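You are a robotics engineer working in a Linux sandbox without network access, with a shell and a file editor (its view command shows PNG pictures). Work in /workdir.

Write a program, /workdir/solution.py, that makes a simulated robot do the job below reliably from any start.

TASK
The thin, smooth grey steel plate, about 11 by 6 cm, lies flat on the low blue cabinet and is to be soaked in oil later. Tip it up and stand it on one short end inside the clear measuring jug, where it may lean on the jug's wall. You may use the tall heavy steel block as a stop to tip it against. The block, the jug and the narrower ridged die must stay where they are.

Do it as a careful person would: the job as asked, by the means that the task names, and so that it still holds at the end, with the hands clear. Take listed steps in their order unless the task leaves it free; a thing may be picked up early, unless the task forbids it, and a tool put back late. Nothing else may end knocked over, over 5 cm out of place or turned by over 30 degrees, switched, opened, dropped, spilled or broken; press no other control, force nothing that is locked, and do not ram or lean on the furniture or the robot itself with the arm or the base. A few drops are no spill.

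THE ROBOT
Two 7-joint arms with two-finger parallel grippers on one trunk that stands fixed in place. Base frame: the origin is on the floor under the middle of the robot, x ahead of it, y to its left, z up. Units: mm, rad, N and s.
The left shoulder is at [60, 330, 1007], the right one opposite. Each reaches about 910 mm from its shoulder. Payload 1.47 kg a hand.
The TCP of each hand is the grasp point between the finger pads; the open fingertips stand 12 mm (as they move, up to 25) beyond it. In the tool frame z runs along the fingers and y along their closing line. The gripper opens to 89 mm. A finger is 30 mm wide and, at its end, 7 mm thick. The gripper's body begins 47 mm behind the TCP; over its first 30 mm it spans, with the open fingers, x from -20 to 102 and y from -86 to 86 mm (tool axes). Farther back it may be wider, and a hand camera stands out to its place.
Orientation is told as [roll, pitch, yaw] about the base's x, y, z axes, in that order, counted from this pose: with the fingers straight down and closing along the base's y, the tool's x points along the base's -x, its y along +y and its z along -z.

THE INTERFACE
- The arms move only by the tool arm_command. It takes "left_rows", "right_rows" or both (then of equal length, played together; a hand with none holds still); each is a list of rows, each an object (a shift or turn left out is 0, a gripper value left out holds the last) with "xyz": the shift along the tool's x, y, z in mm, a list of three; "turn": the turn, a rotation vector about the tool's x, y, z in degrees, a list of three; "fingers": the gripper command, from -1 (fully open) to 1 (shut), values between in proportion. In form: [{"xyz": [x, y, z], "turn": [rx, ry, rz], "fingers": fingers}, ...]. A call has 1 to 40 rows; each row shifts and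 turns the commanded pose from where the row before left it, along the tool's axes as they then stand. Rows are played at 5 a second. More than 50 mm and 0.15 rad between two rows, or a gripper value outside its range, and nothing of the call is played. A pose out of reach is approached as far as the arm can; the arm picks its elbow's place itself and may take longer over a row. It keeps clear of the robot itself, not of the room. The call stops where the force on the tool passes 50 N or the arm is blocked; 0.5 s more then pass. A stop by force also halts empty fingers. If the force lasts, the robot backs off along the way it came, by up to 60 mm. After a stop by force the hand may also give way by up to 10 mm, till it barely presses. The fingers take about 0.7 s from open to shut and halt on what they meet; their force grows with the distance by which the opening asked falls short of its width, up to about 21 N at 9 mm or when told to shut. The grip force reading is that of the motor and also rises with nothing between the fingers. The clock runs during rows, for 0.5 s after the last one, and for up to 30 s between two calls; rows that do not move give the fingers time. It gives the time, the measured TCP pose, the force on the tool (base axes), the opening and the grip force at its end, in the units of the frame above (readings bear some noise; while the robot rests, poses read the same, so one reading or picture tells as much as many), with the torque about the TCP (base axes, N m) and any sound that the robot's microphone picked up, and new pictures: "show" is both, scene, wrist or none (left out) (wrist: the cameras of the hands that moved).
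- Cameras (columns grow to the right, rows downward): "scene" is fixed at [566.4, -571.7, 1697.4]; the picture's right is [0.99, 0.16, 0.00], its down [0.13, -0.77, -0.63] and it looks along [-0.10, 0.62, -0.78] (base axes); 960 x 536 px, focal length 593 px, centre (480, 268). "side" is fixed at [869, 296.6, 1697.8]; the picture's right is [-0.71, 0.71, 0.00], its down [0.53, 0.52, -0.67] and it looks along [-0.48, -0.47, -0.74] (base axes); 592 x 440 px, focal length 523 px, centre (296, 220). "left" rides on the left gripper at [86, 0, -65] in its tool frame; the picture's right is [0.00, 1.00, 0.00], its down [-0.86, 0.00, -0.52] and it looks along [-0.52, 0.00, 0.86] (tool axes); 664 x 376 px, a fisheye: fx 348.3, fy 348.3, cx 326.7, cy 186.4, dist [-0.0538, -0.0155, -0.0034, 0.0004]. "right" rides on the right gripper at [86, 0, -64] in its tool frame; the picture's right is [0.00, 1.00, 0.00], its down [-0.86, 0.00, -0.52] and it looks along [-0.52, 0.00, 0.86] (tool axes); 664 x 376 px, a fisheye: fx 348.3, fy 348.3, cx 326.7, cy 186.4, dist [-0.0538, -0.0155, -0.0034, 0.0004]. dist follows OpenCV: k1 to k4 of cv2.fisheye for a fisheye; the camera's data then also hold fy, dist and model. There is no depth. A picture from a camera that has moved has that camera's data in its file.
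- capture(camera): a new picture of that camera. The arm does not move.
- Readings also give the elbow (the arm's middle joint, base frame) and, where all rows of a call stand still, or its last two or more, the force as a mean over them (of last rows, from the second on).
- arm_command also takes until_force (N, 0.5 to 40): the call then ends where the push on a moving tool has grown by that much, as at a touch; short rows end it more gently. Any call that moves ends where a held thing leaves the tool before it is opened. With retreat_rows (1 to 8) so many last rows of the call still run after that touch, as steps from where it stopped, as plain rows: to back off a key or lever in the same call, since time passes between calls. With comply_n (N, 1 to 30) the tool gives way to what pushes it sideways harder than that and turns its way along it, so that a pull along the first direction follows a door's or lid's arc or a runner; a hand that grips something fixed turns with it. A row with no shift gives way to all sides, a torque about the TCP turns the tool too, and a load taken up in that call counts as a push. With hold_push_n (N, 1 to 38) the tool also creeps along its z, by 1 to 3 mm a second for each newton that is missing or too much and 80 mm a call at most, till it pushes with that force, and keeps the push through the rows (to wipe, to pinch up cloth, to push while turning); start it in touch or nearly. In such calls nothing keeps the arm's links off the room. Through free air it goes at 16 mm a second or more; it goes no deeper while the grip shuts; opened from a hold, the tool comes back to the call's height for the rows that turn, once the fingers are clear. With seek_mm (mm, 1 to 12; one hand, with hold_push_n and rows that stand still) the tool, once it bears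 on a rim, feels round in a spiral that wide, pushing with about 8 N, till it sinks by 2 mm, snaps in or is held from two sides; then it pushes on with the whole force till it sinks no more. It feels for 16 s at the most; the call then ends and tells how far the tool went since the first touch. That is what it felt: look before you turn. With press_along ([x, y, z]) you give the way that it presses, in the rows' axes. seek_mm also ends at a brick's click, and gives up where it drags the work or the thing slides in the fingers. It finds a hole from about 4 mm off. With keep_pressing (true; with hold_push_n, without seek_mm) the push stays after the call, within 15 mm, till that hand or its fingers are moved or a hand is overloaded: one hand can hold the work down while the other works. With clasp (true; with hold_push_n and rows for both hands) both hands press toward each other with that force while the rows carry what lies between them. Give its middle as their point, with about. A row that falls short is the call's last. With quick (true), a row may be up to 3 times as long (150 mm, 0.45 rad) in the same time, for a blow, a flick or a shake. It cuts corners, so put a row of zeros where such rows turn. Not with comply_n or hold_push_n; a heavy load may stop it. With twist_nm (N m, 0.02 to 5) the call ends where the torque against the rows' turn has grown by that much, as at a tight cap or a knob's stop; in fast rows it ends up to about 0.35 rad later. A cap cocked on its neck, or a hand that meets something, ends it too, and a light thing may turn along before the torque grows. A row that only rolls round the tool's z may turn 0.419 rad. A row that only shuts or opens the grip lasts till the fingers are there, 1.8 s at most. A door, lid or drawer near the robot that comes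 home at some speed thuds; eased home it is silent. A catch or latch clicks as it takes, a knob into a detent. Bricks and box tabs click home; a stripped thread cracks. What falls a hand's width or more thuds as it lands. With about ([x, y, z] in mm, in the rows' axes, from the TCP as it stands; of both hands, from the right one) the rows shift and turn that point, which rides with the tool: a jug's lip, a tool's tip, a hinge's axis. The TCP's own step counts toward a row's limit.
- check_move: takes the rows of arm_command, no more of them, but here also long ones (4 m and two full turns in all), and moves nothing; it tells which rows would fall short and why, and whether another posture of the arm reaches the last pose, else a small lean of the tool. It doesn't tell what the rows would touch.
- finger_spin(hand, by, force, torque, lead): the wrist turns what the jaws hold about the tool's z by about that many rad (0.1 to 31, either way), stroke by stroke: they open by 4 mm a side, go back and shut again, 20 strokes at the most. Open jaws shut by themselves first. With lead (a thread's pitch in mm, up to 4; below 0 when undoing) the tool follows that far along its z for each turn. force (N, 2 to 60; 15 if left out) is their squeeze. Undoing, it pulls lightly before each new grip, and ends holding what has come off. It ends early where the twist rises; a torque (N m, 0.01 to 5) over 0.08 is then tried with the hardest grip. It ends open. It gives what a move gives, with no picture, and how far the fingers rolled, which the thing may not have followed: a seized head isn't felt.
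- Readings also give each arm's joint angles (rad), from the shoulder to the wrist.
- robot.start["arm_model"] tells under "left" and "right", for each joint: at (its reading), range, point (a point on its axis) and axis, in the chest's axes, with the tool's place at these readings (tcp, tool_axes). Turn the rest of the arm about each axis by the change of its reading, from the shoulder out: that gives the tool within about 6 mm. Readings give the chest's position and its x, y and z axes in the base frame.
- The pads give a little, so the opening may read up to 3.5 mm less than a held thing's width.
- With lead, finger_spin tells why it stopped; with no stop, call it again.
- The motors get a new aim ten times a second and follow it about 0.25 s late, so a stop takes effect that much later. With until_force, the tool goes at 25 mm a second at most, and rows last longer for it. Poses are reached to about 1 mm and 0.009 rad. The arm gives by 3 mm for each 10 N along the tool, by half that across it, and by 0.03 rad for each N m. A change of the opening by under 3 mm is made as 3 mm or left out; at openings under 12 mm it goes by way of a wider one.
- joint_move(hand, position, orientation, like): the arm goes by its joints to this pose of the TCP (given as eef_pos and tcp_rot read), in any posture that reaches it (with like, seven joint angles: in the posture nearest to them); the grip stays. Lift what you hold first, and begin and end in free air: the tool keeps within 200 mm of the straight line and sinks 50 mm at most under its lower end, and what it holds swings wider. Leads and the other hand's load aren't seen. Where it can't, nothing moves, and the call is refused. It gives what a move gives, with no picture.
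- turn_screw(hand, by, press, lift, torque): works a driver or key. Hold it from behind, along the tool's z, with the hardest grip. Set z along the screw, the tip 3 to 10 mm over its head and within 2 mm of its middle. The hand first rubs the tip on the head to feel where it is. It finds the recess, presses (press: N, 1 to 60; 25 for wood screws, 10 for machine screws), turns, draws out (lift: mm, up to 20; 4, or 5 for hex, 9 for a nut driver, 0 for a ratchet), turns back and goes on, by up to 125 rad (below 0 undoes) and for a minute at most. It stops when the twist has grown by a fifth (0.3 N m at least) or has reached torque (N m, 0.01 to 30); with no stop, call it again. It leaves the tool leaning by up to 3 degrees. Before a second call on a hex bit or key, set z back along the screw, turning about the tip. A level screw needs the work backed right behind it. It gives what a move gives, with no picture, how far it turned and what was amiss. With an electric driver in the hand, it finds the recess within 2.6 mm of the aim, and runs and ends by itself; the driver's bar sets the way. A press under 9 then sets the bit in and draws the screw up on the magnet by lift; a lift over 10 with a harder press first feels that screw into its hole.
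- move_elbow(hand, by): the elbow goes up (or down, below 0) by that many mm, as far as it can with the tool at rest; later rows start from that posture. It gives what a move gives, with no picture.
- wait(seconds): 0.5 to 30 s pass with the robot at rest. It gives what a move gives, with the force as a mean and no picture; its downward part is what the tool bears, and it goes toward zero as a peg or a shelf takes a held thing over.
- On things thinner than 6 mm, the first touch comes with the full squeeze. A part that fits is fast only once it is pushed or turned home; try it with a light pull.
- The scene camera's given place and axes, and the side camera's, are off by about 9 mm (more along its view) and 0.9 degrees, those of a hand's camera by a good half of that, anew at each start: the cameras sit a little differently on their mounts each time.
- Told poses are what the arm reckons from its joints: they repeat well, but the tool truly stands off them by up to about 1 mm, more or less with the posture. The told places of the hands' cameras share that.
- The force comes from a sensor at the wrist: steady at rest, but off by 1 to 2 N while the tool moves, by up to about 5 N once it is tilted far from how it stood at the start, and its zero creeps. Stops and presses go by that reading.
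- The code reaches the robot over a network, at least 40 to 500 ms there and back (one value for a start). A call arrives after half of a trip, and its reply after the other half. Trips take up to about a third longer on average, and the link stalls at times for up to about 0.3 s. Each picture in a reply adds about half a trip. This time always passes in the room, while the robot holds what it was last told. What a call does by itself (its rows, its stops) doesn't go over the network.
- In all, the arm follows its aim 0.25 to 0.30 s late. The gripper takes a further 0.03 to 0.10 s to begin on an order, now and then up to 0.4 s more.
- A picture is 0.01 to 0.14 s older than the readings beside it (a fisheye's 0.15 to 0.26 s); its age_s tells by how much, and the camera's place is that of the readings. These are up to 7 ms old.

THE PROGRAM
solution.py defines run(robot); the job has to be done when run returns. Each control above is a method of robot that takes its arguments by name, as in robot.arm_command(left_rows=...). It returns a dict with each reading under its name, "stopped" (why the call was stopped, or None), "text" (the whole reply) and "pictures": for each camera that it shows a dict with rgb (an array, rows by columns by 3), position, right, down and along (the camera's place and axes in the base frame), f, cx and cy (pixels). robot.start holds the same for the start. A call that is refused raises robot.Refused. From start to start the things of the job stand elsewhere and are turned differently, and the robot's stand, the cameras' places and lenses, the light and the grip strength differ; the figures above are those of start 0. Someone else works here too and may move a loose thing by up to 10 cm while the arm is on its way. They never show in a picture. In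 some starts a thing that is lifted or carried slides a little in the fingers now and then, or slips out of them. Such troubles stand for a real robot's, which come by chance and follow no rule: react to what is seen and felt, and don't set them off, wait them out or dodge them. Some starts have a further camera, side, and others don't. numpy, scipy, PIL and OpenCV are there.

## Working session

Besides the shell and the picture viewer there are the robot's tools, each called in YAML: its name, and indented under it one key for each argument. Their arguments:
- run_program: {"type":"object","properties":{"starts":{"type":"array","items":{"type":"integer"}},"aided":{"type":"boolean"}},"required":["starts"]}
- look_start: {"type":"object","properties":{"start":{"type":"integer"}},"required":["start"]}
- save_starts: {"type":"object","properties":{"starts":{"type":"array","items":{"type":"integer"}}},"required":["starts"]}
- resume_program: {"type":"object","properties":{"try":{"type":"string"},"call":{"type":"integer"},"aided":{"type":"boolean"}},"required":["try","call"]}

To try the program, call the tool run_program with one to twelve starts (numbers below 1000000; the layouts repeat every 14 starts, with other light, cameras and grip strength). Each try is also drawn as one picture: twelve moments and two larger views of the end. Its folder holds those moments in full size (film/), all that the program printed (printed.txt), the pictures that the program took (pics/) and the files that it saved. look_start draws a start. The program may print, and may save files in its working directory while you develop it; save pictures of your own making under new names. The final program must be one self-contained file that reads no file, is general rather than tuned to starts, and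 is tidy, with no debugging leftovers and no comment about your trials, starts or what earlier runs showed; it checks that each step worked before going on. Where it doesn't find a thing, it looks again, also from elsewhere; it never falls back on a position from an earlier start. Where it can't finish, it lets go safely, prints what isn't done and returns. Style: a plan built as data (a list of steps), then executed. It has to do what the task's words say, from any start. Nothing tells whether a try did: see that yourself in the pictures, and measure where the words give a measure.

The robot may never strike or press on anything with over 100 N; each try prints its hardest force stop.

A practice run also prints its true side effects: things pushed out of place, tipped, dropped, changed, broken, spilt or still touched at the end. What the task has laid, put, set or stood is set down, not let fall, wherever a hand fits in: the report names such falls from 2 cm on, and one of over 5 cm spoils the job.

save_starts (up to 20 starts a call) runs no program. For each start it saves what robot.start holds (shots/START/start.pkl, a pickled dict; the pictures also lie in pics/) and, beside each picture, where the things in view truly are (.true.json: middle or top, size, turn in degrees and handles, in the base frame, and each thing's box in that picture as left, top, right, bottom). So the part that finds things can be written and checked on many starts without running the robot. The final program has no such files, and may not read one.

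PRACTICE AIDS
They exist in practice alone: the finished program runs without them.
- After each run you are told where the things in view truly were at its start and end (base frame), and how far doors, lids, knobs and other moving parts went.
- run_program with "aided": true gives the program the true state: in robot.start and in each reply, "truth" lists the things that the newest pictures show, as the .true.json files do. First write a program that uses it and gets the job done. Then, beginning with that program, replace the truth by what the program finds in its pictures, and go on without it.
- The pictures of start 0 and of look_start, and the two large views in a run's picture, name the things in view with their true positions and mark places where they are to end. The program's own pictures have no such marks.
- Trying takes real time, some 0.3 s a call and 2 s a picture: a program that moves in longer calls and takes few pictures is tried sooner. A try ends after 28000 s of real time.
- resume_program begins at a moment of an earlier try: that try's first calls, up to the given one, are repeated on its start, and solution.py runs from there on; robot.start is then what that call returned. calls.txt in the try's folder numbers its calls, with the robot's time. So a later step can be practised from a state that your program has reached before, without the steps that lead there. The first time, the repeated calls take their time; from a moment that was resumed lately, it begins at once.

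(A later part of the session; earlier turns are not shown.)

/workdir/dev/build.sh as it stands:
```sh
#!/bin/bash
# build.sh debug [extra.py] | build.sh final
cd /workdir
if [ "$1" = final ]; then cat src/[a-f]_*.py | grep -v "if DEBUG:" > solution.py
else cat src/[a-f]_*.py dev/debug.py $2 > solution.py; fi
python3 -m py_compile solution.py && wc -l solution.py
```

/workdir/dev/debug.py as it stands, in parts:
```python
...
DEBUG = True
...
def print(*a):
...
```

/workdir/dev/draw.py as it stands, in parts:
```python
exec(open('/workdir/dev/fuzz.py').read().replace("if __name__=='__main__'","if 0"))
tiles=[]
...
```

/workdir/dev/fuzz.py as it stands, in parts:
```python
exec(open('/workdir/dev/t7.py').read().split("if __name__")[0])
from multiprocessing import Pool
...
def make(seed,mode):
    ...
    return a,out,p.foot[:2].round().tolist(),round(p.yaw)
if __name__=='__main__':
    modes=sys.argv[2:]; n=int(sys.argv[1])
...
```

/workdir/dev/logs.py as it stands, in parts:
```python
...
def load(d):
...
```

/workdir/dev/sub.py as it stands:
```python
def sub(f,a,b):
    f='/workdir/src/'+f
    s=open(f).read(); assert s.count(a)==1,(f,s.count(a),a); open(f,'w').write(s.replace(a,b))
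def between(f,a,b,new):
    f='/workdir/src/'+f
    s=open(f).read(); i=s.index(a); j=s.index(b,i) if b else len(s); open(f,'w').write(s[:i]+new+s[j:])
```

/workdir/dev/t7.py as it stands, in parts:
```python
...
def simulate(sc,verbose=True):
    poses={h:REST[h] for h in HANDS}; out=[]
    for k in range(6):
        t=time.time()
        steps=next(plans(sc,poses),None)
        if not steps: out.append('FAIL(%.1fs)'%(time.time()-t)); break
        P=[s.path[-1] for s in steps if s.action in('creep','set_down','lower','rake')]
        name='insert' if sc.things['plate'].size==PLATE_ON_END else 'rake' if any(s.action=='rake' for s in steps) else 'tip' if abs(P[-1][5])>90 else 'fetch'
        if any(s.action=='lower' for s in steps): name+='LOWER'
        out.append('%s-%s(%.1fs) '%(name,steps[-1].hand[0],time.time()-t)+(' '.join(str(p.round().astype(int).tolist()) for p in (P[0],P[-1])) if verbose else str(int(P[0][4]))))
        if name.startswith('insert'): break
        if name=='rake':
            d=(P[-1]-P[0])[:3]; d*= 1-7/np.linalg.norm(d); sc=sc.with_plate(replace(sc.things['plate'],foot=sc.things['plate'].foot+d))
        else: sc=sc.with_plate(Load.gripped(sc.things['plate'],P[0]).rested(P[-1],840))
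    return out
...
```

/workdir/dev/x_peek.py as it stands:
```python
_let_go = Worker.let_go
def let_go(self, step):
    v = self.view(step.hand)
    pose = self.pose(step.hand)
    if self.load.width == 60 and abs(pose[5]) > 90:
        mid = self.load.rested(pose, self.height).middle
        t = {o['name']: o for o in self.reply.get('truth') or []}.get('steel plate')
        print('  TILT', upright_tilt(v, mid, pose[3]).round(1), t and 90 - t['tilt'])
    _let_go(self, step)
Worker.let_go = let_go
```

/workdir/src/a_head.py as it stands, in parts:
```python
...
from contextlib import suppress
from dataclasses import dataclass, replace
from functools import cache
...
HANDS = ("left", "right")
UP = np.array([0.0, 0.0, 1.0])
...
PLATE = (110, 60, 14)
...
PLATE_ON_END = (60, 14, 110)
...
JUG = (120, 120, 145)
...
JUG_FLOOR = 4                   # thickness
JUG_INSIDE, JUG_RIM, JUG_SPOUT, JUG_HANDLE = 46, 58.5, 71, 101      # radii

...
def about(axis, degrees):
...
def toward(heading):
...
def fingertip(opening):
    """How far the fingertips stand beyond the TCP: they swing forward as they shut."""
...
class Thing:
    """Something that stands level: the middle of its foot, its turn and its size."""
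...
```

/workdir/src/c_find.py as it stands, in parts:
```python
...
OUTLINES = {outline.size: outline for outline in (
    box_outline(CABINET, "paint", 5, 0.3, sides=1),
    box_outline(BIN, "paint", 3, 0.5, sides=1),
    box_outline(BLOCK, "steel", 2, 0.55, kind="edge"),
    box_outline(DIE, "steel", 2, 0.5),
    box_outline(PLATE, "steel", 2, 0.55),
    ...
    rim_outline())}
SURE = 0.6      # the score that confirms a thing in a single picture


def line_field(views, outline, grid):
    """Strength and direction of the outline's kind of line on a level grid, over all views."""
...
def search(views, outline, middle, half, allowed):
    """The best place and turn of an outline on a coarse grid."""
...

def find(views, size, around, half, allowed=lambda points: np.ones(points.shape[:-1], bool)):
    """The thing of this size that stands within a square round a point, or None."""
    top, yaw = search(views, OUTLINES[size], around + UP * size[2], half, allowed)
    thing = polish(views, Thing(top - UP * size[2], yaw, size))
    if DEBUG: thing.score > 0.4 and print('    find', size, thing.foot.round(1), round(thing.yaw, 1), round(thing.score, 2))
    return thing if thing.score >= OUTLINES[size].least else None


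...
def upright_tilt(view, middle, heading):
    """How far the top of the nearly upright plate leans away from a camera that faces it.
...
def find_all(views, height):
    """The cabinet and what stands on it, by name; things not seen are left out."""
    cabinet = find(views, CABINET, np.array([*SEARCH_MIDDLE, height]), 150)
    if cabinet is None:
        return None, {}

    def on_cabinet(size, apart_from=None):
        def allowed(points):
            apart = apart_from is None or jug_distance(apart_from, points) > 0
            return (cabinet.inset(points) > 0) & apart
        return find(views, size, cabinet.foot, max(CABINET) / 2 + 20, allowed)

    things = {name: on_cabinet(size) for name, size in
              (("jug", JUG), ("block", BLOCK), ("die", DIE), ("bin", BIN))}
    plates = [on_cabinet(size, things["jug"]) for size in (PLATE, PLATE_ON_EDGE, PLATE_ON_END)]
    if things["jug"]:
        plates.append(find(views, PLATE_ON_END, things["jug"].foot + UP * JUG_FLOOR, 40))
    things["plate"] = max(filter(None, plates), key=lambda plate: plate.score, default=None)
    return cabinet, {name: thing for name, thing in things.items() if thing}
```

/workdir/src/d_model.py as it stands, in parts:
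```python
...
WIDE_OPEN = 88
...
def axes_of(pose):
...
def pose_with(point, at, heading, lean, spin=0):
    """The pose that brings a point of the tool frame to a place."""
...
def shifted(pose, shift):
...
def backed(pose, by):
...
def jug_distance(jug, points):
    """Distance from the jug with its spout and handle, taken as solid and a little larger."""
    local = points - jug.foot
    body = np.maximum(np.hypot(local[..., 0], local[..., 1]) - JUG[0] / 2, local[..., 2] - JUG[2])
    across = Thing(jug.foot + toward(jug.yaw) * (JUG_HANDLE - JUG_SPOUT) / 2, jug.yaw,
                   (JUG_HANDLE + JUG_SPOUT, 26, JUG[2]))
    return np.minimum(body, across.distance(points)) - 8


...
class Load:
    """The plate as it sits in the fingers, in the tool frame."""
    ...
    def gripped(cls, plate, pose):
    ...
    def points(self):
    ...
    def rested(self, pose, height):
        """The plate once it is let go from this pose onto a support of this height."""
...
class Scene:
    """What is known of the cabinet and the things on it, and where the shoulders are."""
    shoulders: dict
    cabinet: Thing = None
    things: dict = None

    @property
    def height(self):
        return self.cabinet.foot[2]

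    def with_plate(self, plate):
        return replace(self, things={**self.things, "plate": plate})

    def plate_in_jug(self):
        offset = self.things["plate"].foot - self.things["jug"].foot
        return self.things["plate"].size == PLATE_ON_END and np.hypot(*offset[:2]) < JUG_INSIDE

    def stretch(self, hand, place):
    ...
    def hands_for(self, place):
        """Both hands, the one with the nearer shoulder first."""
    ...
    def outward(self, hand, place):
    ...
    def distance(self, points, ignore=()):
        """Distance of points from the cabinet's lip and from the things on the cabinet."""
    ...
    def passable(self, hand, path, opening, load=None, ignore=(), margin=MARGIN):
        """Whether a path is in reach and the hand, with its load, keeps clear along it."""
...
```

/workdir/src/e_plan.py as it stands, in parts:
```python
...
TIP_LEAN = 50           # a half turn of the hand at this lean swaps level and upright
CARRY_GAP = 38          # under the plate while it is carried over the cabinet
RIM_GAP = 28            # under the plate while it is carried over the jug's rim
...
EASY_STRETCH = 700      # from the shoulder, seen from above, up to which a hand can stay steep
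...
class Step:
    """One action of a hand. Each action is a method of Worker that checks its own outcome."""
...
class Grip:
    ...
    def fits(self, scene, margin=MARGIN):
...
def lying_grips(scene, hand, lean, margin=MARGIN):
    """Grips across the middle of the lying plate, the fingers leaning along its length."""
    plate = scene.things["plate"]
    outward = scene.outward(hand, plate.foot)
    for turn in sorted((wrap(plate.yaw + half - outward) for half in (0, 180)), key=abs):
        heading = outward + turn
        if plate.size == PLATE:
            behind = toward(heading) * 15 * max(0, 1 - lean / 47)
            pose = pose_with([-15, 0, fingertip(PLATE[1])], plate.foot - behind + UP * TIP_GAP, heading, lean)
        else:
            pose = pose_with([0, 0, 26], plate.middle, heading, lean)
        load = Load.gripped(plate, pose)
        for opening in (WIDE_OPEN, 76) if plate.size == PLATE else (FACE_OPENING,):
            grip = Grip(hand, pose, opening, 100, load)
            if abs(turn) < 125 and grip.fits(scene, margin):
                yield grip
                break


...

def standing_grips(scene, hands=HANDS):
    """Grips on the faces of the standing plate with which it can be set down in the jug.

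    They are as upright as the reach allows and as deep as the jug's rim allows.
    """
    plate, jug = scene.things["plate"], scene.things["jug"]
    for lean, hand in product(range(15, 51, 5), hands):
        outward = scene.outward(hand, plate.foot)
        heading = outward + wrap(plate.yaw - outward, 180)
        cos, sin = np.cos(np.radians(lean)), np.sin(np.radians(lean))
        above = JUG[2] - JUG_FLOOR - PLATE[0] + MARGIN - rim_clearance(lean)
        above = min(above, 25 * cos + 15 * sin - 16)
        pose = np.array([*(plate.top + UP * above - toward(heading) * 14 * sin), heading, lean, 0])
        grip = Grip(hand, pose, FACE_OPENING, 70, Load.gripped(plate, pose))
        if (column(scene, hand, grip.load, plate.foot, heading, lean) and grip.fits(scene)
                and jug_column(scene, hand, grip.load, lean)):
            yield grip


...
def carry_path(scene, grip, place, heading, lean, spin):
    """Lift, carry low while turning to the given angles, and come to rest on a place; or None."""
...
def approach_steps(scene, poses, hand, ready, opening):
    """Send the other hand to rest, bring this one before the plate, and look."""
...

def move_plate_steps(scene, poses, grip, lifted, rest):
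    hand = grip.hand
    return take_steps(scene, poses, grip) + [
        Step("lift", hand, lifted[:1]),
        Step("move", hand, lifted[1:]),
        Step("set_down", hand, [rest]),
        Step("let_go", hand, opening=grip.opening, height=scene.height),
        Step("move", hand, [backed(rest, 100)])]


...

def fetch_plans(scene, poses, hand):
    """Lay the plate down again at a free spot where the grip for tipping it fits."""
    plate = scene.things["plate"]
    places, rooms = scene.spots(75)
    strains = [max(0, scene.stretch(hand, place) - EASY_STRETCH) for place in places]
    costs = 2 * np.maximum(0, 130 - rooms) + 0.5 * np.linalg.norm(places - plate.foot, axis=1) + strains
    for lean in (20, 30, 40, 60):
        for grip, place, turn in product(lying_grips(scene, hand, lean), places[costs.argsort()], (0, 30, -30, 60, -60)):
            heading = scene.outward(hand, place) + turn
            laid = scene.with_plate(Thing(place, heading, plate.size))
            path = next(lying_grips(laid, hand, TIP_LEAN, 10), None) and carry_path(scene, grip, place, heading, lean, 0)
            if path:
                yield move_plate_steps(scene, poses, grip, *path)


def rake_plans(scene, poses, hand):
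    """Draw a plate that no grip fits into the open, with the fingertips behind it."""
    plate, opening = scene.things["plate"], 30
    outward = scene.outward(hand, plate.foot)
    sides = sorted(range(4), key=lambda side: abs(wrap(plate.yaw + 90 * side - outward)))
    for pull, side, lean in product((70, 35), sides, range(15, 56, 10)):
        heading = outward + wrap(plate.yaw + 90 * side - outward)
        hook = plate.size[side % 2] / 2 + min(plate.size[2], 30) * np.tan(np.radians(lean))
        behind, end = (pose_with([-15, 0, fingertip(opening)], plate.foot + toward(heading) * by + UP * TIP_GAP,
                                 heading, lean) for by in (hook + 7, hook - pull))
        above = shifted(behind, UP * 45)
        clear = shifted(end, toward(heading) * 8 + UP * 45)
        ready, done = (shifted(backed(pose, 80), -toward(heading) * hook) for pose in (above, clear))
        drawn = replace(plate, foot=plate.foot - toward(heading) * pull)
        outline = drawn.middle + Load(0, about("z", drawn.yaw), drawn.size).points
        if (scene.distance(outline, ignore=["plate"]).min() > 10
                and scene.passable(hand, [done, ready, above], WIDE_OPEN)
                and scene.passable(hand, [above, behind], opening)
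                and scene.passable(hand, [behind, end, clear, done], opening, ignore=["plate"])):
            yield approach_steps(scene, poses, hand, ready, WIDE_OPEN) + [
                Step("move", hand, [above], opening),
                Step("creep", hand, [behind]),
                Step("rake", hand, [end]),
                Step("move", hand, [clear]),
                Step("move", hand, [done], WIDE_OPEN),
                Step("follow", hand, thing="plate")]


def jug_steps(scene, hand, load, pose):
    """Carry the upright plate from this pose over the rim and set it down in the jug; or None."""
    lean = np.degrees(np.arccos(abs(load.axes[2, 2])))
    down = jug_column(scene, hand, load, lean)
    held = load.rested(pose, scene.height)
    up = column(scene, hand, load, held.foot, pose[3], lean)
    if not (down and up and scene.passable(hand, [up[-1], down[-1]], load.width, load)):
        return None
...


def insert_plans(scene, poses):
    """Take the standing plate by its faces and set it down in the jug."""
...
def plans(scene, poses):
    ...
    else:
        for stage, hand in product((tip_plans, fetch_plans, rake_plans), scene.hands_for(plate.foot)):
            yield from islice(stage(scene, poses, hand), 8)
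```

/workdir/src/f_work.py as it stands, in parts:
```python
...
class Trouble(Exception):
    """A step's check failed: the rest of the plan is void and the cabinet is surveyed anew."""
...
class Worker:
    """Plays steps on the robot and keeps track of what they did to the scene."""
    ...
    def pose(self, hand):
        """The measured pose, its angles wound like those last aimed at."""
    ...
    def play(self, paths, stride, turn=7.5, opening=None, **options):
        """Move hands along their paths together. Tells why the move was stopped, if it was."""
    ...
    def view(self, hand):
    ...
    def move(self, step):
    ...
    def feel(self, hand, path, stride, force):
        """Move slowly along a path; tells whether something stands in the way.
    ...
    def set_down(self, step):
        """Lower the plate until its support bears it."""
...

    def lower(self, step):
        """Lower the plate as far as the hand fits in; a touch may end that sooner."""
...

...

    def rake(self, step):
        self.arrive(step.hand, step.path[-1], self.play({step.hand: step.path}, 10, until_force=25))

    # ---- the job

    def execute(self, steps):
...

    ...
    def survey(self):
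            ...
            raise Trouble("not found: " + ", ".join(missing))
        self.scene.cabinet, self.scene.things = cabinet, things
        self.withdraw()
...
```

```bash
cd /workdir && cat > /tmp/e.py <<'E'
exec(open('/workdir/dev/sub.py').read())
between('e_plan.py','def rake_plans(','def jug_steps(','''def slide_ways(scene):
    """Free straight ways for the lying plate: first the short ones to where a grip fits."""
    plate, ways = scene.things["plate"], []
    outline = plate.middle + Load(0, about("z", plate.yaw), plate.size).points
    for turn, length in product(range(0, 360, 30 if plate.size == PLATE else 180), (40, 70, 100, 140)):
        way = toward(plate.yaw + turn) * length
        gaps = scene.distance(outline + np.linspace(0 * way, way, 8)[:, None], ignore=["plate"]).min(1)
        if gaps.min() > min(gaps[0] - 1, 10) and gaps[-1] > 15:
            then = scene.with_plate(replace(plate, foot=plate.foot + way))
            grips = (next(lying_grips(then, hand, lean, 12), None) for lean in (TIP_LEAN, 20) for hand in HANDS)
            ways.append((length - min(gaps[-1], 60) if any(grips) else 1000 - gaps[-1], way))
    return [way for _, way in sorted(ways, key=lambda pair: pair[0])]


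def slide_plans(scene, poses, hand):
    """Slide a plate that no grip fits into the open, with the shut fingertips pressed on it."""
    plate = scene.things["plate"]
    spots = [(0, 0), (30, 0), (-30, 0)] + ([(0, 18), (0, -18)] if plate.size == PLATE else [])
    ways = slide_ways(scene)
    for spot, lean, turn in product(spots, (30, 15, 45, 60), (0, 30, -30, 60, -60, 90, -90)):
        on = pose_with([-15, 0, fingertip(0)], plate.top + about("z", plate.yaw) @ [*spot, 0],
                       scene.outward(hand, plate.foot) + turn, lean)
        ready, above = backed(on, 100), shifted(on, UP * 12)
        for way in ways:
            end, done = shifted(on, way), shifted(ready, way)
            if (scene.passable(hand, [ready, done], WIDE_OPEN)
                    and scene.passable(hand, [ready, above, on, end, done], 0, ignore=["plate"])):
                yield approach_steps(scene, poses, hand, ready, WIDE_OPEN) + [
                    Step("move", hand, [ready], 0),
                    Step("move", hand, [above]),
                    Step("slide", hand, [on, end]),
                    Step("move", hand, [done]),
                    Step("move", hand, [done], WIDE_OPEN),
                    Step("follow", hand, thing="plate")]


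''')
sub('e_plan.py','fetch_plans, rake_plans)','fetch_plans, slide_plans)')
between('f_work.py','    def rake(','    # ---- the job','''    def slide(self, step):
        """Press the fingertips on the plate, draw it along and lift them off."""
        hand, (on, end), plate = step.hand, step.path, self.scene.things["plate"]
        if not self.feel(hand, [shifted(on, -UP * 6)], 4, 4):
            raise Trouble("the fingertips did not meet the plate")
        way, here = (end - on)[:3], self.pose(hand)
        self.play({hand: [here] * 5 + [shifted(here, way)]}, 6,
                  hold_push_n=14, press_along=(-UP @ axes_of(here)).tolist())
        self.play({hand: [shifted(self.pose(hand), UP * 20)]}, 10)
        self.scene.things["plate"] = replace(plate, foot=plate.foot + way)

''')
sub('d_model.py','''    body = np.maximum(np.hypot(local[..., 0], local[..., 1]) - JUG[0] / 2, local[..., 2] - JUG[2])
''','''    radius = np.interp(local[..., 2], [0, JUG[2]], [JUG_BASE, JUG[0] / 2])
    body = np.maximum(np.hypot(local[..., 0], local[..., 1]) - radius, local[..., 2] - JUG[2])
''')
sub('a_head.py','JUG_INSIDE, JUG_RIM, JUG_SPOUT, JUG_HANDLE = 46, 58.5, 71, 101 ','JUG_BASE, JUG_RIM, JUG_SPOUT, JUG_HANDLE = 50, 58.5, 71, 101 ')
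sub('d_model.py','< JUG_INSIDE','< JUG_BASE')
s=open('/workdir/dev/t7.py').read()
s=s.replace("'rake'","'slide'").replace("P=[s.path[-1] for s in steps if s.action in('creep','set_down','lower','slide')]","P=[p for s in steps if s.action in('creep','set_down','lower','slide','stand') for p in s.path]").replace("d*= 1-7/np.linalg.norm(d)","d*= 1-5/np.linalg.norm(d)")
open('/workdir/dev/t7.py','w').write(s)
E
python3 /tmp/e.py; dev/build.sh debug dev/x_peek.py; python3 dev/t7.py | cut -c1-250; time OMP_NUM_THREADS=1 timeout 500 python3 dev/fuzz.py 42 moved jug flat edge end
```

```text
1222 solution.py
0 | fetch-r(0.1s) [737, -203, 867, -34, 20, 0] [743, -155, 867, 14, 20, 0] | tip-r(0.1s) [739, -157, 867, 14, 50, 0] [735, -172, 901, 59, 40, 180] | insert-r(0.0s) [742, -153, 949, -31, 15, 0] [535, 27, 953, 37, 15, 0]
1 | tip-r(0.1s) [722, -151, 867, -64, 50, 0] [651, -9, 901, 44, 40, 180] | insert-l(0.0s) [662, 8, 949, -46, 15, 0] [721, 254, 953, -7, 15, 0]
2 | tip-r(0.1s) [749, -100, 867, 68, 50, 0] [612, 60, 901, 51, 40, 180] | insert-l(0.0s) [622, 77, 949, -39, 15, 0] [802, 302, 953, -2, 15, 0]
3 | fetch-r(0.1s) [783, -154, 867, -20, 20, 0] [723, -86, 867, 20, 20, 0] | tip-r(0.1s) [719, -87, 867, 20, 50, 0] [716, -123, 901, 64, 40, 180] | insert-r(0.0s) [722, -103, 949, -26, 15, 0] [574, 38, 953, 36, 15, 0]
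4 | tip-r(0.1s) [733, -94, 867, -4, 50, 0] [581, -19, 901, 46, 40, 180] | insert-l(0.0s) [592, -2, 949, -44, 15, 0] [774, 178, 953, -12, 15, 0]
5 | fetch-r(0.2s) [707, -130, 867, -10, 20, 0] [724, -116, 867, 48, 20, 0] | tip-r(0.1s) [721, -120, 867, 48, 50, 0] [716, -133, 901, 63, 40, 180] | insert-r(0.0s) [722, -113, 949, -27, 15, 0] [498, -2, 953, 37, 15, 0]
6 | slide-r(0.3s) [770, -151, 883, 14, 30, 0] [734, -134, 883, 14, 30, 0] | fetch-r(0.1s) [736, -135, 867, -55, 20, 0] [723, -135, 867, 16, 20, 0] | tip-r(0.1s) [719, -137, 867, 16, 50, 0] [513, 9, 901, 52, 40, 180] | insert-l(0.0s) [522, 27, 949, -3
7 | tip-r(0.1s) [782, -148, 867, 46, 50, 0] [531, -40, 901, 47, 40, 180] | insert-l(0.0s) [542, -23, 949, -43, 15, 0] [755, 59, 953, -21, 15, 0]
8 | tip-r(0.6s) [761, -155, 867, 72, 50, 0] [489, -36, 901, 34, 40, 180] | insert-l(0.0s) [503, -22, 949, -56, 15, 0] [684, 57, 953, -24, 15, 0]
9 | tip-r(0.1s) [695, -152, 867, 0, 50, 0] [632, 40, 901, 48, 40, 180] | insert-l(0.1s) [641, 59, 953, -42, 25, 0] [846, 233, 957, -7, 25, 0]
10 | tip-r(0.1s) [703, -106, 867, 81, 50, 0] [650, -28, 901, 43, 40, 180] | insert-l(0.0s) [663, -12, 949, -47, 15, 0] [664, 155, 953, -16, 15, 0]
11 | fetch-r(0.2s) [679, -106, 867, -57, 20, 0] [703, -76, 867, 22, 20, 0] | tip-r(0.1s) [699, -77, 867, 22, 50, 0] [650, -28, 901, 43, 40, 180] | insert-l(0.1s) [662, -11, 951, -47, 20, 0] [807, 210, 955, -9, 20, 0]
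12 | fetch-l(0.2s) [738, -136, 868, -64, 40, 0] [661, -25, 868, 0, 40, 0] | tip-r(0.1s) [659, -25, 867, 0, 50, 0] [651, -19, 901, 43, 40, 180] | insert-l(0.0s) [663, -2, 949, -47, 15, 0] [653, 231, 953, -10, 15, 0]
13 | tip-r(0.1s) [756, -111, 867, 58, 50, 0] [531, -40, 901, 47, 40, 180] | insert-l(0.0s) [542, -23, 949, -43, 15, 0] [723, 125, 953, -17, 15, 0]
moved [('tip insert', 20), ('fetch tip insert', 14), ('slide tip insert', 5), ('slide fetch tip insert', 3)]
jug [('tip insert', 23), ('fetch tip insert', 14), ('slide fetch tip insert', 4), ('FAIL', 1)]
    (21, 'jug') ['FAIL(12.3s)'] [786.0, -143.0] 46
flat [('tip insert', 24), ('slide fetch tip insert', 7), ('slide tip insert', 5), ('fetch tip insert', 4), ('slide slide slide slide slide slide', 1), ('FAIL', 1)]
    (22, 'flat') ['slide-r(0.3s) 30', 'slide-r(0.3s) 30', 'slide-r(0.3s) 30', 'slide-r(0.3s) 30', 'slide-r(0.3s) 30', 'slide-r(0.3s) 30'] [716.0, -97.0] 118
    (28, 'flat') ['FAIL(0.3s)'] [505.0, -76.0] 62
edge [('tip insert', 28), ('fetch tip insert', 5), ('slide slide slide slide slide slide', 5), ('slide tip insert', 2), ('slide fetch tip insert', 1), ('FAIL', 1)]
    (19, 'edge') ['FAIL(2.1s)'] [536.0, -56.0] 11
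    (22, 'edge') ['slide-r(0.2s) 30', 'slide-r(0.2s) 30', 'slide-r(0.2s) 30', 'slide-r(0.2s) 30', 'slide-r(0.2s) 30', 'slide-r(0.1s) 30'] [716.0, -97.0] 118
    (34, 'edge') ['slide-r(0.1s) 30', 'slide-r(0.1s) 30', 'slide-r(0.1s) 30', 'slide-r(0.1s) 30', 'slide-r(0.1s) 30', 'slide-r(0.1s) 30'] [844.0, -105.0] 117
    (35, 'edge') ['slide-r(0.2s) 30', 'slide-r(0.2s) 30', 'slide-r(0.2s) 30', 'slide-r(0.2s) 30', 'slide-r(0.2s) 30', 'slide-r(0.2s) 30'] [776.0, -58.0] 163
    (37, 'edge') ['slide-l(0.5s) 60', 'slide-l(0.5s) 60', 'slide-l(0.8s) 60', 'slide-l(0.4s) 60', 'slide-l(0.5s) 60', 'slide-l(0.4s) 60'] [796.0, 164.0] 126
    (41, 'edge') ['slide-r(0.2s) 30', 'slide-r(0.1s) 30', 'slide-r(0.1s) 30', 'slide-r(0.1s) 30', 'slide-r(0.1s) 30', 'slide-r(0.1s) 30'] [750.0, -72.0] 108
end [('insert', 26), ('FAIL', 13), ('insertLOWER', 3)]
    (2, 'end') ['FAIL(0.1s)'] [743.0, 240.0] 17
    (4, 'end') ['FAIL(0.1s)'] [792.0, 85.0] 15
    (11, 'end') ['FAIL(0.1s)'] [777.0, 104.0] 5
    (16, 'end') ['FAIL(0.1s)'] [685.0, -92.0] 63
    (19, 'end') ['FAIL(0.1s)'] [621.0, -3.0] 122
    (20, 'end') ['FAIL(0.1s)'] [738.0, -56.0] 94
    (23, 'end') ['FAIL(0.1s)'] [658.0, -175.0] 39
    (24, 'end') ['FAIL(0.0s)'] [614.0, 73.0] 91
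    (25, 'end') ['FAIL(0.1s)'] [715.0, -21.0] 66
    (29, 'end') ['FAIL(0.1s)'] [768.0, 49.0] 48
    (34, 'end') ['FAIL(0.1s)'] [844.0, -105.0] 117
    (35, 'end') ['FAIL(0.0s)'] [665.0, 52.0] 170
    (39, 'end') ['FAIL(0.1s)'] [608.0, -73.0] 55
real	0m58.780s
user	1m39.924s
sys	0m0.236s
```

```bash
cd /workdir && cat > dev/t18.py <<'E'
exec(open('/workdir/dev/fuzz.py').read().replace("if __name__=='__main__'","if 0"))
for a in sys.argv[1:]:
    s,m=a.split(':'); sc=make(int(s),m)
    print(a,'jug',sc.things['jug'].foot.round(),round(sc.things['jug'].yaw),'plate',sc.things['plate'].foot.round(),round(sc.things['plate'].yaw))
    for o in simulate(sc)[:3]: print('   ',o)
    for hand in HANDS:
        for lean in (50,20,30,40,60):
            for g in lying_grips(sc,hand,lean):
                places,rooms=sc.spots(75); n=k=0
                for place,turn in product(places,(0,30,-30,60,-60)):
                    h=sc.outward(hand,place)+turn
                    n+=bool(carry_path(sc,g,place,h,lean,0)); k+=bool(next(lying_grips(sc.with_plate(Thing(place,h,sc.things['plate'].size)),hand,50,10),None))
                print('      ',hand,g.pose.round(),g.opening,'spots',len(places),'carry',n,'next',k)
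E
python3 dev/t18.py 22:flat 41:edge 34:edge 37:edge 21:jug
```

```text
22:flat jug [687.  55. 840.] -127 plate [716. -97. 840.] 118
    slide-r(0.2s) [717, -97, 883, 20, 30, 0] [757, -98, 883, 20, 30, 0]
    slide-r(0.2s) [752, -98, 883, 19, 30, 0] [787, -80, 883, 19, 30, 0]
    slide-r(0.3s) [783, -82, 883, 19, 30, 0] [747, -100, 883, 19, 30, 0]
41:edge jug [727. 124. 840.] 35 plate [750. -72. 840.] 108
    slide-r(0.2s) [751, -72, 929, 20, 30, 0] [763, -110, 929, 20, 30, 0]
    slide-r(0.2s) [762, -105, 929, 18, 30, 0] [749, -67, 929, 18, 30, 0]
    slide-r(0.2s) [751, -72, 929, 20, 30, 0] [763, -110, 929, 20, 30, 0]
34:edge jug [688.  88. 840.] -113 plate [ 844. -105.  840.] 117
    slide-r(0.2s) [845, -105, 929, 16, 30, 0] [813, -42, 929, 16, 30, 0]
    slide-r(0.1s) [815, -47, 929, 21, 30, 0] [797, -11, 929, 21, 30, 0]
    slide-r(0.2s) [799, -16, 929, 23, 30, 0] [817, -51, 929, 23, 30, 0]
37:edge jug [852. 232. 840.] 101 plate [796. 164. 840.] 126
    slide-l(0.5s) [783, 160, 925, 17, 60, 0] [807, 128, 925, 17, 60, 0]
    slide-l(0.4s) [804, 132, 925, 16, 60, 0] [780, 165, 925, 16, 60, 0]
    slide-l(0.5s) [783, 160, 925, 17, 60, 0] [807, 128, 925, 17, 60, 0]
21:jug jug [772. -13. 840.] -137 plate [ 786. -143.  840.] 46
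    FAIL(12.3s)
       right [ 782. -148.  867.   46.   50.    0.] 88 spots 194 carry 0 next 291
```

```bash
cd /workdir && cat > /tmp/e.py <<'E'
exec(open('/workdir/dev/sub.py').read())
between('e_plan.py','def fetch_plans(','def jug_steps(','''def well_placed(scene, hand):
    """Whether the grip for the plate's next stage fits where it is, with room to spare."""
    if scene.things["plate"].size == PLATE_ON_END:
        return any(jug_grips(scene))
    return any(plain_grips(scene, hand, TIP_LEAN, margin=10))


def fetch_plans(scene, poses, hand):
    """Put the plate down again as it is, at a free spot where the grip for its next stage fits."""
    plate = scene.things["plate"]
    places, rooms = scene.spots(75)
    strains = [max(0, scene.stretch(hand, place) - EASY_STRETCH) for place in places]
    costs = 2 * np.maximum(0, 130 - rooms) + 0.5 * np.linalg.norm(places - plate.foot, axis=1) + strains
    for lean in FETCH_LEANS:
        grips = plain_grips(scene, hand, lean)
        for grip, place, turn in product(grips, places[costs.argsort()], (0, 30, -30, 60, -60)):
            heading = scene.outward(hand, place) + turn
            path = carry_path(scene, grip, place, heading, lean, 0)
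            if path and well_placed(scene.with_plate(Thing(place, heading, plate.size)), hand):
                yield move_plate_steps(scene, poses, grip, *path)


def slide_ways(scene):
    """Free straight ways for the plate to spots where some grip fits, the shortest first."""
    plate = scene.things["plate"]
    outline = plate.middle + Load(0, about("z", plate.yaw), plate.size).points
    for way in sorted(scene.spots(60)[0] - plate.foot, key=np.linalg.norm):
        gaps = scene.distance(outline + np.linspace(0 * way, way, 12)[:, None], ignore=["plate"]).min(1)
        then = scene.with_plate(replace(plate, foot=plate.foot + way))
        grips = (any(plain_grips(then, hand, lean, margin=12)) for lean in FETCH_LEANS for hand in HANDS)
        if np.linalg.norm(way) > 35 and gaps.min() > min(gaps[0] - 1, 10) and any(grips):
            yield way


def slide_plans(scene, poses, hand):
    """Slide a plate that no grip fits into the open, with the shut fingertips pressed on it."""
    plate = scene.things["plate"]
    spots = [(0, 0), (30, 0), (-30, 0)] + ([(0, 18), (0, -18)] if plate.size == PLATE else [])
    ways = list(islice(slide_ways(scene), 20))
    for spot, lean, turn, way in product(spots, (30, 15, 45, 60), (0, 30, -30, 60, -60, 90, -90), ways):
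        on = pose_with([-15, 0, fingertip(0)], plate.top + about("z", plate.yaw) @ [*spot, 0],
                       scene.outward(hand, plate.foot) + turn, lean)
        ready, above = backed(on, 100), shifted(on, UP * 12)
        end, done = shifted(on, way), shifted(ready, way)
        if (scene.passable(hand, [ready, done], WIDE_OPEN)
                and scene.passable(hand, [ready, above, on, end, done], 0, ignore=["plate"])):
            yield approach_steps(scene, poses, hand, ready, WIDE_OPEN) + [
                Step("move", hand, [ready], 0),
                Step("move", hand, [above]),
                Step("slide", hand, [on, end]),
                Step("move", hand, [done]),
                Step("move", hand, [done], WIDE_OPEN),
                Step("follow", hand, thing="plate")]


''')
between('e_plan.py','    plate = scene.things["plate"]\n    if plate.size == PLATE_ON_END:\n        yield from insert_plans',None,'''    plate, stages = scene.things["plate"], (tip_plans, fetch_plans, slide_plans)
    if plate.size == PLATE_ON_END:
        stages = (fetch_plans,)
        yield from insert_plans(scene, poses)
    for stage, hand in product(stages, scene.hands_for(plate.foot)):
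        yield from islice(stage(scene, poses, hand), 8)


''')
sub('e_plan.py','pose_with([0, 0, 26], plate.middle, heading, lean)','pose_with([0, 0, 26], plate.top - UP * 30, heading, lean)')
sub('e_plan.py','"""Grips across the middle of the lying plate, the fingers leaning along its length."""','"""Grips across the middle of the plate, the fingers leaning along the length of its foot."""')
sub('e_plan.py','CARRY_GAP = 38 ','FETCH_LEANS = (20, 30, 40, 5, 60)\nCARRY_GAP = 38 ')
s=open('/workdir/src/e_plan.py').read().replace('lying_grips','plain_grips').replace('standing_grips','jug_grips').replace('next(jug_grips(standing, [taker]), None)','any(jug_grips(standing, [taker]))')
open('/workdir/src/e_plan.py','w').write(s)
s=open('/workdir/dev/t7.py').read()
s=s.replace("name='insert' if sc.things['plate'].size==PLATE_ON_END else","name='insert' if any(s.thing=='jug' for s in steps) else")
open('/workdir/dev/t7.py','w').write(s)
E
python3 /tmp/e.py; sed -i 's/lying_grips/plain_grips/g' dev/t18.py; dev/build.sh debug dev/x_peek.py; python3 dev/t7.py | sed 's/\[[^]]*\]//g'; time OMP_NUM_THREADS=1 timeout 550 python3 dev/fuzz.py 42 moved jug flat edge end
```

```text
1229 solution.py
0 | fetch-r(0.1s)   | tip-r(0.1s)   | insert-r(0.0s)  
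1 | tip-r(0.1s)   | insert-l(0.0s)  
2 | tip-r(0.1s)   | insert-l(0.0s)  
3 | fetch-r(0.1s)   | tip-r(0.1s)   | insert-r(0.0s)  
4 | tip-r(0.1s)   | insert-l(0.0s)  
5 | fetch-r(0.2s)   | tip-r(0.1s)   | insert-r(0.0s)  
6 | slide-r(0.7s)   | fetch-r(0.1s)   | tip-r(0.1s)   | insert-l(0.0s)  
7 | tip-r(0.1s)   | insert-l(0.0s)  
8 | tip-r(0.6s)   | insert-l(0.0s)  
9 | tip-r(0.1s)   | insert-l(0.1s)  
10 | tip-r(0.1s)   | insert-l(0.0s)  
11 | fetch-r(0.2s)   | tip-r(0.1s)   | insert-l(0.1s)  
12 | fetch-l(0.2s)   | tip-r(0.1s)   | insert-l(0.0s)  
13 | tip-r(0.1s)   | insert-l(0.0s)  
moved [('tip insert', 20), ('fetch tip insert', 15), ('slide tip insert', 4), ('slide fetch tip insert', 3)]
jug [('tip insert', 23), ('fetch tip insert', 15), ('slide fetch tip insert', 3), ('FAIL', 1)]
    (21, 'jug') ['FAIL(12.4s)'] [786.0, -143.0] 46
flat [('tip insert', 24), ('slide fetch tip insert', 7), ('fetch tip insert', 5), ('slide tip insert', 4), ('FAIL', 2)]
    (14, 'flat') ['FAIL(0.5s)'] [487.0, -83.0] 76
    (28, 'flat') ['FAIL(0.5s)'] [505.0, -76.0] 62
edge [('tip insert', 28), ('fetch tip insert', 5), ('slide fetch tip insert', 5), ('slide tip insert', 2), ('FAIL', 2)]
    (19, 'edge') ['FAIL(17.9s)'] [536.0, -56.0] 11
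    (33, 'edge') ['FAIL(13.8s)'] [450.0, -112.0] 98
end [('insert', 26), ('fetch insert', 8), ('FAIL', 5), ('insertLOWER', 3)]
    (4, 'end') ['FAIL(0.1s)'] [792.0, 85.0] 15
    (11, 'end') ['FAIL(0.1s)'] [777.0, 104.0] 5
    (19, 'end') ['FAIL(0.1s)'] [621.0, -3.0] 122
    (34, 'end') ['FAIL(0.1s)'] [844.0, -105.0] 117
    (35, 'end') ['FAIL(0.1s)'] [665.0, 52.0] 170
real	1m5.365s
user	2m1.219s
sys	0m0.293s
```

```bash
cd /workdir && cat > dev/slides2.py <<'E'
import sys,glob,re,numpy as np
for d in sorted(sum([glob.glob('/workdir/runs/'+p+'*') for p in sys.argv[1:]],[])):
    try: T=open(d+'/debug.txt').read().split('\n')
    except: continue
    out=[]
    for i,l in enumerate(T):
        if l.startswith(' step grip'): t0=float(T[i+1].split()[1])
        m=re.match(r' step (set_down|stand|lower) \w+ \[(\[.*\])\]',l)
        if m:
            p=eval(m[2]); j=i+1
            while T[j+1].startswith('   >'): j+=1
            z=eval(re.search(r'\[.*?\]',T[j])[0])[2]; op=float(re.search(r'op ([\d.]+)',T[j])[1])
            out.append('%s %+.0f(%.0fs)'%('jug' if op<20 else 'tip' if abs(p[5])>90 else 'fetch',z-p[2],float(T[j].split()[1])-t0))
    if any(abs(float(re.search(r'[+-]\d+',o)[0]))>2.5 for o in out): print(d[14:],*out)
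    else: print(d[14:],end=' -; ')
E
python3 dev/slides2.py 009 010 011 012
```

```text
009_start1 -; 009_start12 fetch +11(11s) tip -3(12s) jug +10(16s)
009_start2 -; 009_start3 fetch +0(9s) tip +10(13s) jug +2(18s)
009_start4 tip -1(12s) jug +3(17s)
009_start5 fetch +0(9s) tip +0(12s) jug +12(17s)
009_start6 -; 009_start9 -; 010_start10 tip +3(15s) jug +4(17s)
010_start11 fetch +0(11s) tip +0(13s) jug +4(18s)
010_start13 -; 010_start24 tip +1(14s) jug +15(16s)
010_start25 fetch -0(10s) tip -2(12s) jug +0(14s) jug +26(16s) jug +5(17s)
010_start26 -; 010_start27 -; 010_start28 fetch +0(10s) tip +4(13s) jug +0(19s)
010_start29 -; 010_start30 -; 010_start7 tip +12(12s) tip +1(13s) jug +6(16s)
010_start8 -; 011_start24 tip +1(15s) jug +6(18s)
011_start25 fetch +7(12s) tip -1(13s) jug +4(18s)
011_start31 fetch -0(9s) tip +4(12s) jug +3(17s)
011_start32 -; 011_start33 fetch +0(10s) tip +8(12s) jug +3(17s)
011_start34 -; 011_start5 fetch +9(10s) tip -1(13s) jug +4(18s)
011_start7 tip +2(13s) jug +9(19s)
012_start32 -; 012_start35 tip -1(13s) jug +4(17s)
012_start36 tip -1(13s) jug +3(17s)
012_start37 tip +6(12s) jug +4(18s)
012_start38 tip +6(13s) jug +6(16s)
012_start39 fetch +9(10s) tip +7(12s) jug +0(17s)
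012_start40 fetch +8(10s) tip +2(12s) jug +0(17s)
012_start41 -; 012_start42 -; 012_start43 -; 012_start44 -; 012_start45 -; 
```

```bash
cd /workdir && cat > /tmp/e.py <<'E'
exec(open('/workdir/dev/sub.py').read())
sub('f_work.py','    def lower(self, step):','''    def stand(self, step):
        """Set the plate down on its short end. If it has turned in the fingers, turn it upright."""
        self.set_down(step)
        hand, pose = step.hand, self.pose(step.hand)
        plate = self.load.rested(pose, self.height)
        tilt = upright_tilt(self.view(hand), plate.middle, pose[3])
        if DEBUG: print('  TILT', tilt.round(1), [90 - t['tilt'] for t in self.reply.get('truth') or [] if t['name'] == 'steel plate'])
        if abs(tilt) > 5:
            righted = pose_with((plate.foot - pose[:3]) @ axes_of(pose), plate.foot, *pose[3:] + [0, tilt, 0])
            if not self.scene.passable(hand, [righted], self.load.width, ignore=["plate"]):
                raise Trouble("the plate has turned too far in the fingers")
            self.load = Load.gripped(plate, righted)
            self.execute([Step("move", hand, [shifted(righted, UP * 10)]), Step("set_down", hand, [righted])])

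    def lower(self, step):''')
sub('e_plan.py','''def move_plate_steps(scene, poses, grip, lifted, rest):
    hand = grip.hand
''','''def move_plate_steps(scene, poses, grip, lifted, rest):
    hand = grip.hand
    may_topple = grip.load.width == PLATE[1] and grip.load.rested(rest, scene.height).size == PLATE_ON_END
''')
sub('e_plan.py','Step("set_down", hand, [rest]),','Step("stand" if may_topple else "set_down", hand, [rest]),')
sub('c_find.py','''def find(views, size, around, half, allowed=lambda points: np.ones(points.shape[:-1], bool)):''','''def anywhere(points):
    return np.ones(points.shape[:-1], bool)


def find(views, size, around, half, allowed=anywhere, least=None):''')
sub('c_find.py','thing.score >= OUTLINES[size].least else','thing.score >= (least or OUTLINES[size].least) else')
sub('c_find.py','UP * JUG_FLOOR, 40))','UP * JUG_FLOOR, 30, least=FAINT))')
sub('c_find.py','in a single picture\n\n','in a single picture\nFAINT = 0.35    # the score that is enough, over several pictures, for the plate in the pale jug\n\n')
sub('d_model.py','things: dict = None','things: dict = field(default_factory=dict)')
sub('a_head.py','import dataclass, replace','import dataclass, field, replace')
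sub('f_work.py','self.scene.cabinet, self.scene.things = cabinet, things','self.scene.cabinet = cabinet\n        self.scene.things.update(things)')
E
python3 /tmp/e.py; cat > dev/x_tilt.py <<'E'
_stand = Worker.stand
def stand(self, step):
    pose = self.pose(step.hand)
    by = -11 if round(self.robot.start['left_eef_pos'][0]) % 2 else 9
    print('forced', by)
    tilted = pose_with(self.load.middle, pose[:3] + axes_of(pose) @ self.load.middle, pose[3], pose[4] + by, pose[5])
    self.move(Step('move', step.hand, [tilted]))
    _stand(self, replace(step, path=[shifted(tilted, -UP * CARRY_GAP)]))
    self.view(step.hand)
Worker.stand = stand
E
dev/build.sh debug dev/x_tilt.py
```

```text
1250 solution.py
```

run_program:
  starts: [41,40,6,4,2,9]
  aided: true

```text
start 41: the program ran to its end; ended at 119 s after 52 calls; force stops 0; side effects: none; picture: runs/015_start41/film.png
truly, at the start (base frame, mm): steel plate middle [759.0, -106.0, 847.0], turned 58.0 degrees; oil jug middle [738.0, 132.0, 912.0], turned 35.0 degrees; steel block middle [520.0, 220.0, 900.0], turned 0.0 degrees
truly, at the end (base frame, mm): steel plate middle [725.0, 123.0, 899.0], turned 139.0 degrees; oil jug middle [738.0, 132.0, 912.0], turned 35.0 degrees; steel block middle [520.0, 220.0, 900.0], turned 0.0 degrees; rolling die middle [550.0, -169.0, 851.0], turned -3.0 degrees
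truly, parts that move: roller cabinet dies drawer slides from 0 (shut) to 360 (open) mm: 0 at the start, 0 to 0 on the way, 0 at the end; roller cabinet keys drawer slides from 0 (shut) to 360 (open) mm: 0 at the start, 0 to 0 on the way, 0 at the end
forced 9
Planning anew: the plate is 7 mm from where it was taken to be.
The plate stands in the jug.

start 40: the program ran to its end; ended at 135 s after 65 calls; force stops 0; side effects: none; picture: runs/015_start40/film.png
truly, at the start (base frame, mm): steel plate middle [740.0, -140.0, 847.0], turned -64.0 degrees; oil jug middle [655.0, 244.0, 912.0], turned 96.0 degrees; steel block middle [520.0, 220.0, 900.0], turned 0.0 degrees; rolling die middle [490.0, -85.0, 851.0], turned -3.0 degrees
truly, at the end (base frame, mm): steel plate middle [654.0, 229.0, 899.0], turned -40.0 degrees; oil jug middle [655.0, 244.0, 912.0], turned 96.0 degrees; steel block middle [520.0, 220.0, 900.0], turned 0.0 degrees
truly, parts that move: roller cabinet dies drawer slides from 0 (shut) to 360 (open) mm: 0 at the start, 0 to 0 on the way, 0 at the end
forced 9
Planning anew: the plate is 7 mm from where it was taken to be.
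The plate stands in the jug.

start 6: the program ran to its end; ended at 171 s after 80 calls; force stops 0; side effects: none; picture: runs/015_start6/film.png
truly, at the start (base frame, mm): steel plate middle [769.0, -151.0, 847.0], turned 125.0 degrees; oil jug middle [683.0, 75.0, 912.0], turned -113.0 degrees; steel block middle [520.0, 170.0, 900.0], turned 0.0 degrees; rolling die middle [478.0, -135.0, 851.0], turned -3.0 degrees
truly, at the end (base frame, mm): steel plate middle [688.0, 87.0, 899.0], turned -120.0 degrees; oil jug middle [683.0, 74.0, 912.0], turned -113.0 degrees; steel block middle [520.0, 170.0, 900.0], turned 0.0 degrees
truly, parts that move: roller cabinet dies drawer slides from 0 (shut) to 360 (open) mm: 0 at the start, 0 to 0 on the way, 0 at the end
Planning anew: the plate is 3 mm from where it was taken to be.
forced 9
Planning anew: the plate is 10 mm from where it was taken to be.
The plate stands in the jug.

start 4: the program ran to its end; ended at 107 s after 52 calls; force stops 0; side effects: none; picture: runs/015_start4/film.png
truly, at the start (base frame, mm): steel plate middle [739.0, -94.0, 847.0], turned 176.0 degrees; oil jug middle [765.0, 171.0, 912.0], turned -152.0 degrees; rolling die middle [600.0, -146.0, 851.0], turned -3.0 degrees
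truly, at the end (base frame, mm): steel plate middle [778.0, 179.0, 899.0], turned 170.0 degrees; oil jug middle [765.0, 171.0, 912.0], turned -152.0 degrees; steel block middle [570.0, 220.0, 900.0], turned 0.0 degrees; rolling die middle [600.0, -146.0, 851.0], turned -3.0 degrees
forced 9
Planning anew: the plate is 7 mm from where it was taken to be.
The plate stands in the jug.

start 2: the program ran to its end; ended at 136 s after 53 calls; force stops 0; side effects: none; picture: runs/015_start2/film.png
truly, at the start (base frame, mm): steel plate middle [751.0, -94.0, 847.0], turned -112.0 degrees; oil jug middle [820.0, 300.0, 912.0], turned -7.0 degrees; steel block middle [520.0, 220.0, 900.0], turned 0.0 degrees
truly, at the end (base frame, mm): steel plate middle [804.0, 302.0, 899.0], turned -9.0 degrees; oil jug middle [820.0, 300.0, 912.0], turned -7.0 degrees; steel block middle [520.0, 220.0, 900.0], turned 0.0 degrees
truly, parts that move: roller cabinet dies drawer slides from 0 (shut) to 360 (open) mm: 0 at the start, 0 to 0 on the way, 0 at the end; roller cabinet keys drawer slides from 0 (shut) to 360 (open) mm: 0 at the start, 0 to 0 on the way, 0 at the end
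forced -11
Planning anew: the plate is 10 mm from where it was taken to be.
The plate stands in the jug.

start 9: the program ran to its end; ended at 180 s after 80 calls; force stops 0; side effects: none; picture: runs/015_start9/film.png
truly, at the start (base frame, mm): steel plate middle [701.0, -152.0, 847.0], turned 180.0 degrees; oil jug middle [849.0, 246.0, 912.0], turned 101.0 degrees; rolling die middle [526.0, -85.0, 851.0], turned -3.0 degrees
truly, at the end (base frame, mm): steel plate middle [850.0, 232.0, 899.0], turned 150.0 degrees; oil jug middle [849.0, 246.0, 912.0], turned 101.0 degrees; steel block middle [520.0, 220.0, 900.0], turned 0.0 degrees
truly, parts that move: roller cabinet dies drawer slides from 0 (shut) to 360 (open) mm: 0 at the start, 0 to 0 on the way, 0 at the end
forced -11
Looking again: the plate has turned too far in the fingers.
forced -11
Planning anew: the plate is 9 mm from where it was taken to be.
The plate stands in the jug.
```

```bash
cd /workdir && for s in 41 40 6 4 2 9; do echo == $s; grep -A9 "TILT" runs/015_start$s/debug.txt | grep -E "TILT|\(\[" | cut -c1-190; done; python3 dev/slides2.py 015; grep -A14 "step slide" runs/015_start6/debug.txt | cut -c1-190; python3 dev/letgo.py 015
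```

```text
== 41
  TILT -7.3 [-9]
   > 68.1 r 2 [534.7, -36.3, 905.8] F [-0.7, -0.4, -5.4] op 60.0 q [0.5, 0.1, 0.2, 2.3, 1.4, 0.1, 1.6]  ([549.0, -20.0, 895.0], 48.0, 91) 
== 40
  TILT -5.1 [-9]
   > 85.3 r 2 [651.6, -14.9, 899.6] F [-0.4, 0.2, -6.6] op 60.1 q [-0.0, 0.5, 0.6, 2.0, 0.5, -0.0, 2.3]  ([667.0, 0.0, 895.0], 43.0, 92) 
== 6
  TILT -7.3 [-8]
   > 117.5 r 2 [518.9, 14.2, 901.0] F [0.4, -0.1, -7.1] op 60.1 q [-0.3, 0.5, 1.2, 2.0, 2.0, -0.3, 0.7]  ([531.0, 31.0, 895.0], -135.0, 91) 
== 4
  TILT -5.9 [-9]
   > 59.3 r 2 [585.9, -16.4, 899.5] F [0.2, -0.7, -6.1] op 60.2 q [-0.2, 0.4, 0.8, 2.2, 0.3, -0.1, 2.5]  ([599.0, -1.0, 895.0], -133.0, 93) 
== 2
  TILT 13.3 [11]
   > 76.1 r 2 [604.0, 51.1, 900.5] F [1.3, -1.5, -5.9] op 60.0 q [0.7, 0.4, -0.1, 1.9, 1.2, 0.2, 1.8]  ([619.0, 67.0, 895.0], -123.0, 92) 
== 9
  TILT 16.3 [15]
  TILT 12.4 [12]
   > 127.5 r 2 [623.3, 30.7, 904.6] F [-1.2, 0.6, -6.4] op 59.9 q [0.0, 0.5, 0.6, 2.0, 0.1, 0.0, 2.6]  ([638.0, 47.0, 895.0], 87.0, 90) 
015_start2 tip +3(19s) tip +2(26s) jug +0(21s)
015_start4 tip -4(14s) tip +0(19s) jug -0(17s)
015_start40 fetch +7(10s) tip -4(16s) tip -0(21s) jug +0(17s)
015_start41 tip -2(17s) tip +5(25s) jug +6(18s)
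015_start6 -; 015_start9 tip +5(15s) fetch +8(28s) tip +7(15s) tip +1(20s) jug +7(20s)
 step slide right [[727, -155, 882, 14, 30, 0]]
   > 41.2 r 5 [771.0, -152.7, 882.5] F [0.3, -0.1, 0.7] op 0.0 q [0.2, 0.7, 0.0, 1.5, 0.0, 0.4, -0.0] stopped in row 5 (right hand): the force on the tool changed by as muc  
   > 42.6 r 2 [771.0, -152.6, 882.5] F [-0.1, -0.2, 0.5] op 0.0 q [0.2, 0.7, 0.0, 1.5, 0.0, 0.4, -0.0] stopped in row 2 (right hand): the force on the tool changed by as muc  
   > 46.0 r 13 [733.3, -153.9, 882.5] F [3.6, -0.1, 13.2] op 0.0 q [0.3, 0.6, -0.0, 1.8, -0.0, 0.3, 0.0]   
   > 47.6 r 4 [727.5, -154.1, 886.5] F [0.4, -0.3, 0.0] op 0.0 q [0.3, 0.5, -0.0, 1.8, -0.0, 0.3, 0.0]   
 step move right [[679, -167, 969, 14, 30, 0]]
   > 49.4 r 5 [678.8, -166.5, 969.7] F [0.4, -0.1, -0.2] op 0.0 q [0.3, 0.3, -0.0, 1.9, -0.0, 0.4, 0.0]   
 step move right [[679, -167, 969, 14, 30, 0]]
   > 50.8 r 3 [678.4, -167.7, 968.4] F [-0.1, 0.1, -0.2] op 88.9 q [0.3, 0.3, -0.0, 1.9, 0.0, 0.4, 0.0]   
 step follow right []
   > 52.0 r 2 [678.4, -167.7, 968.4] F [0.0, 0.1, 0.0] op 88.9 q [0.3, 0.3, -0.0, 1.9, 0.0, 0.4, 0.0]  ([732.0, -152.0, 847.0], 122.0, 0) 
    again (110, 60, 14) [6.1 0.2 0. ] -3.3 0.97
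  check every row is in reach
 step rest left [[660, 400, 1170, -10, 20, 0]]
 step move right [[714, -124, 960, -58, 20, 0]]
015_start2 l lean 15 z 954.5 953.2 F set [ 0.5 -1.1 -4. ] F open [ 0.  -0.1 -0.2] M [ 0.   -0.02  0.02] op 21.7 21.7
015_start4 l lean 15 z 952.9 953.3 F set [ 0.2 -0.4 -4.1] F open [-0.1 -0.2 -0.5] M [ 0.   -0.07  0.03] op 21.8 21.8
015_start40 l lean 15 z 954.0 954.5 F set [-0.2  0.1 -4.3] F open [-0.3 -0.4  0. ] M [ 0.05 -0.05  0.02] op 21.6 21.6
015_start41 l lean 15 z 958.8 959.2 F set [-0.7  0.3 -4.5] F open [ 0.  -0.2 -0.2] M [ 0.01 -0.02  0.01] op 21.7 21.7
015_start6 l lean 15 z 952.5 952.9 F set [ 0.3  0.2 -4.4] F open [0.2 0.2 0.2] M [-0.03  0.03  0.  ] op 21.6 21.6
015_start9 l lean 25 z 965.4 965.4 F set [ 0.7  0.2 -3.3] F open [0.5 0.5 0.3] M [-0.05  0.06 -0.09] op 21.5 21.5
```

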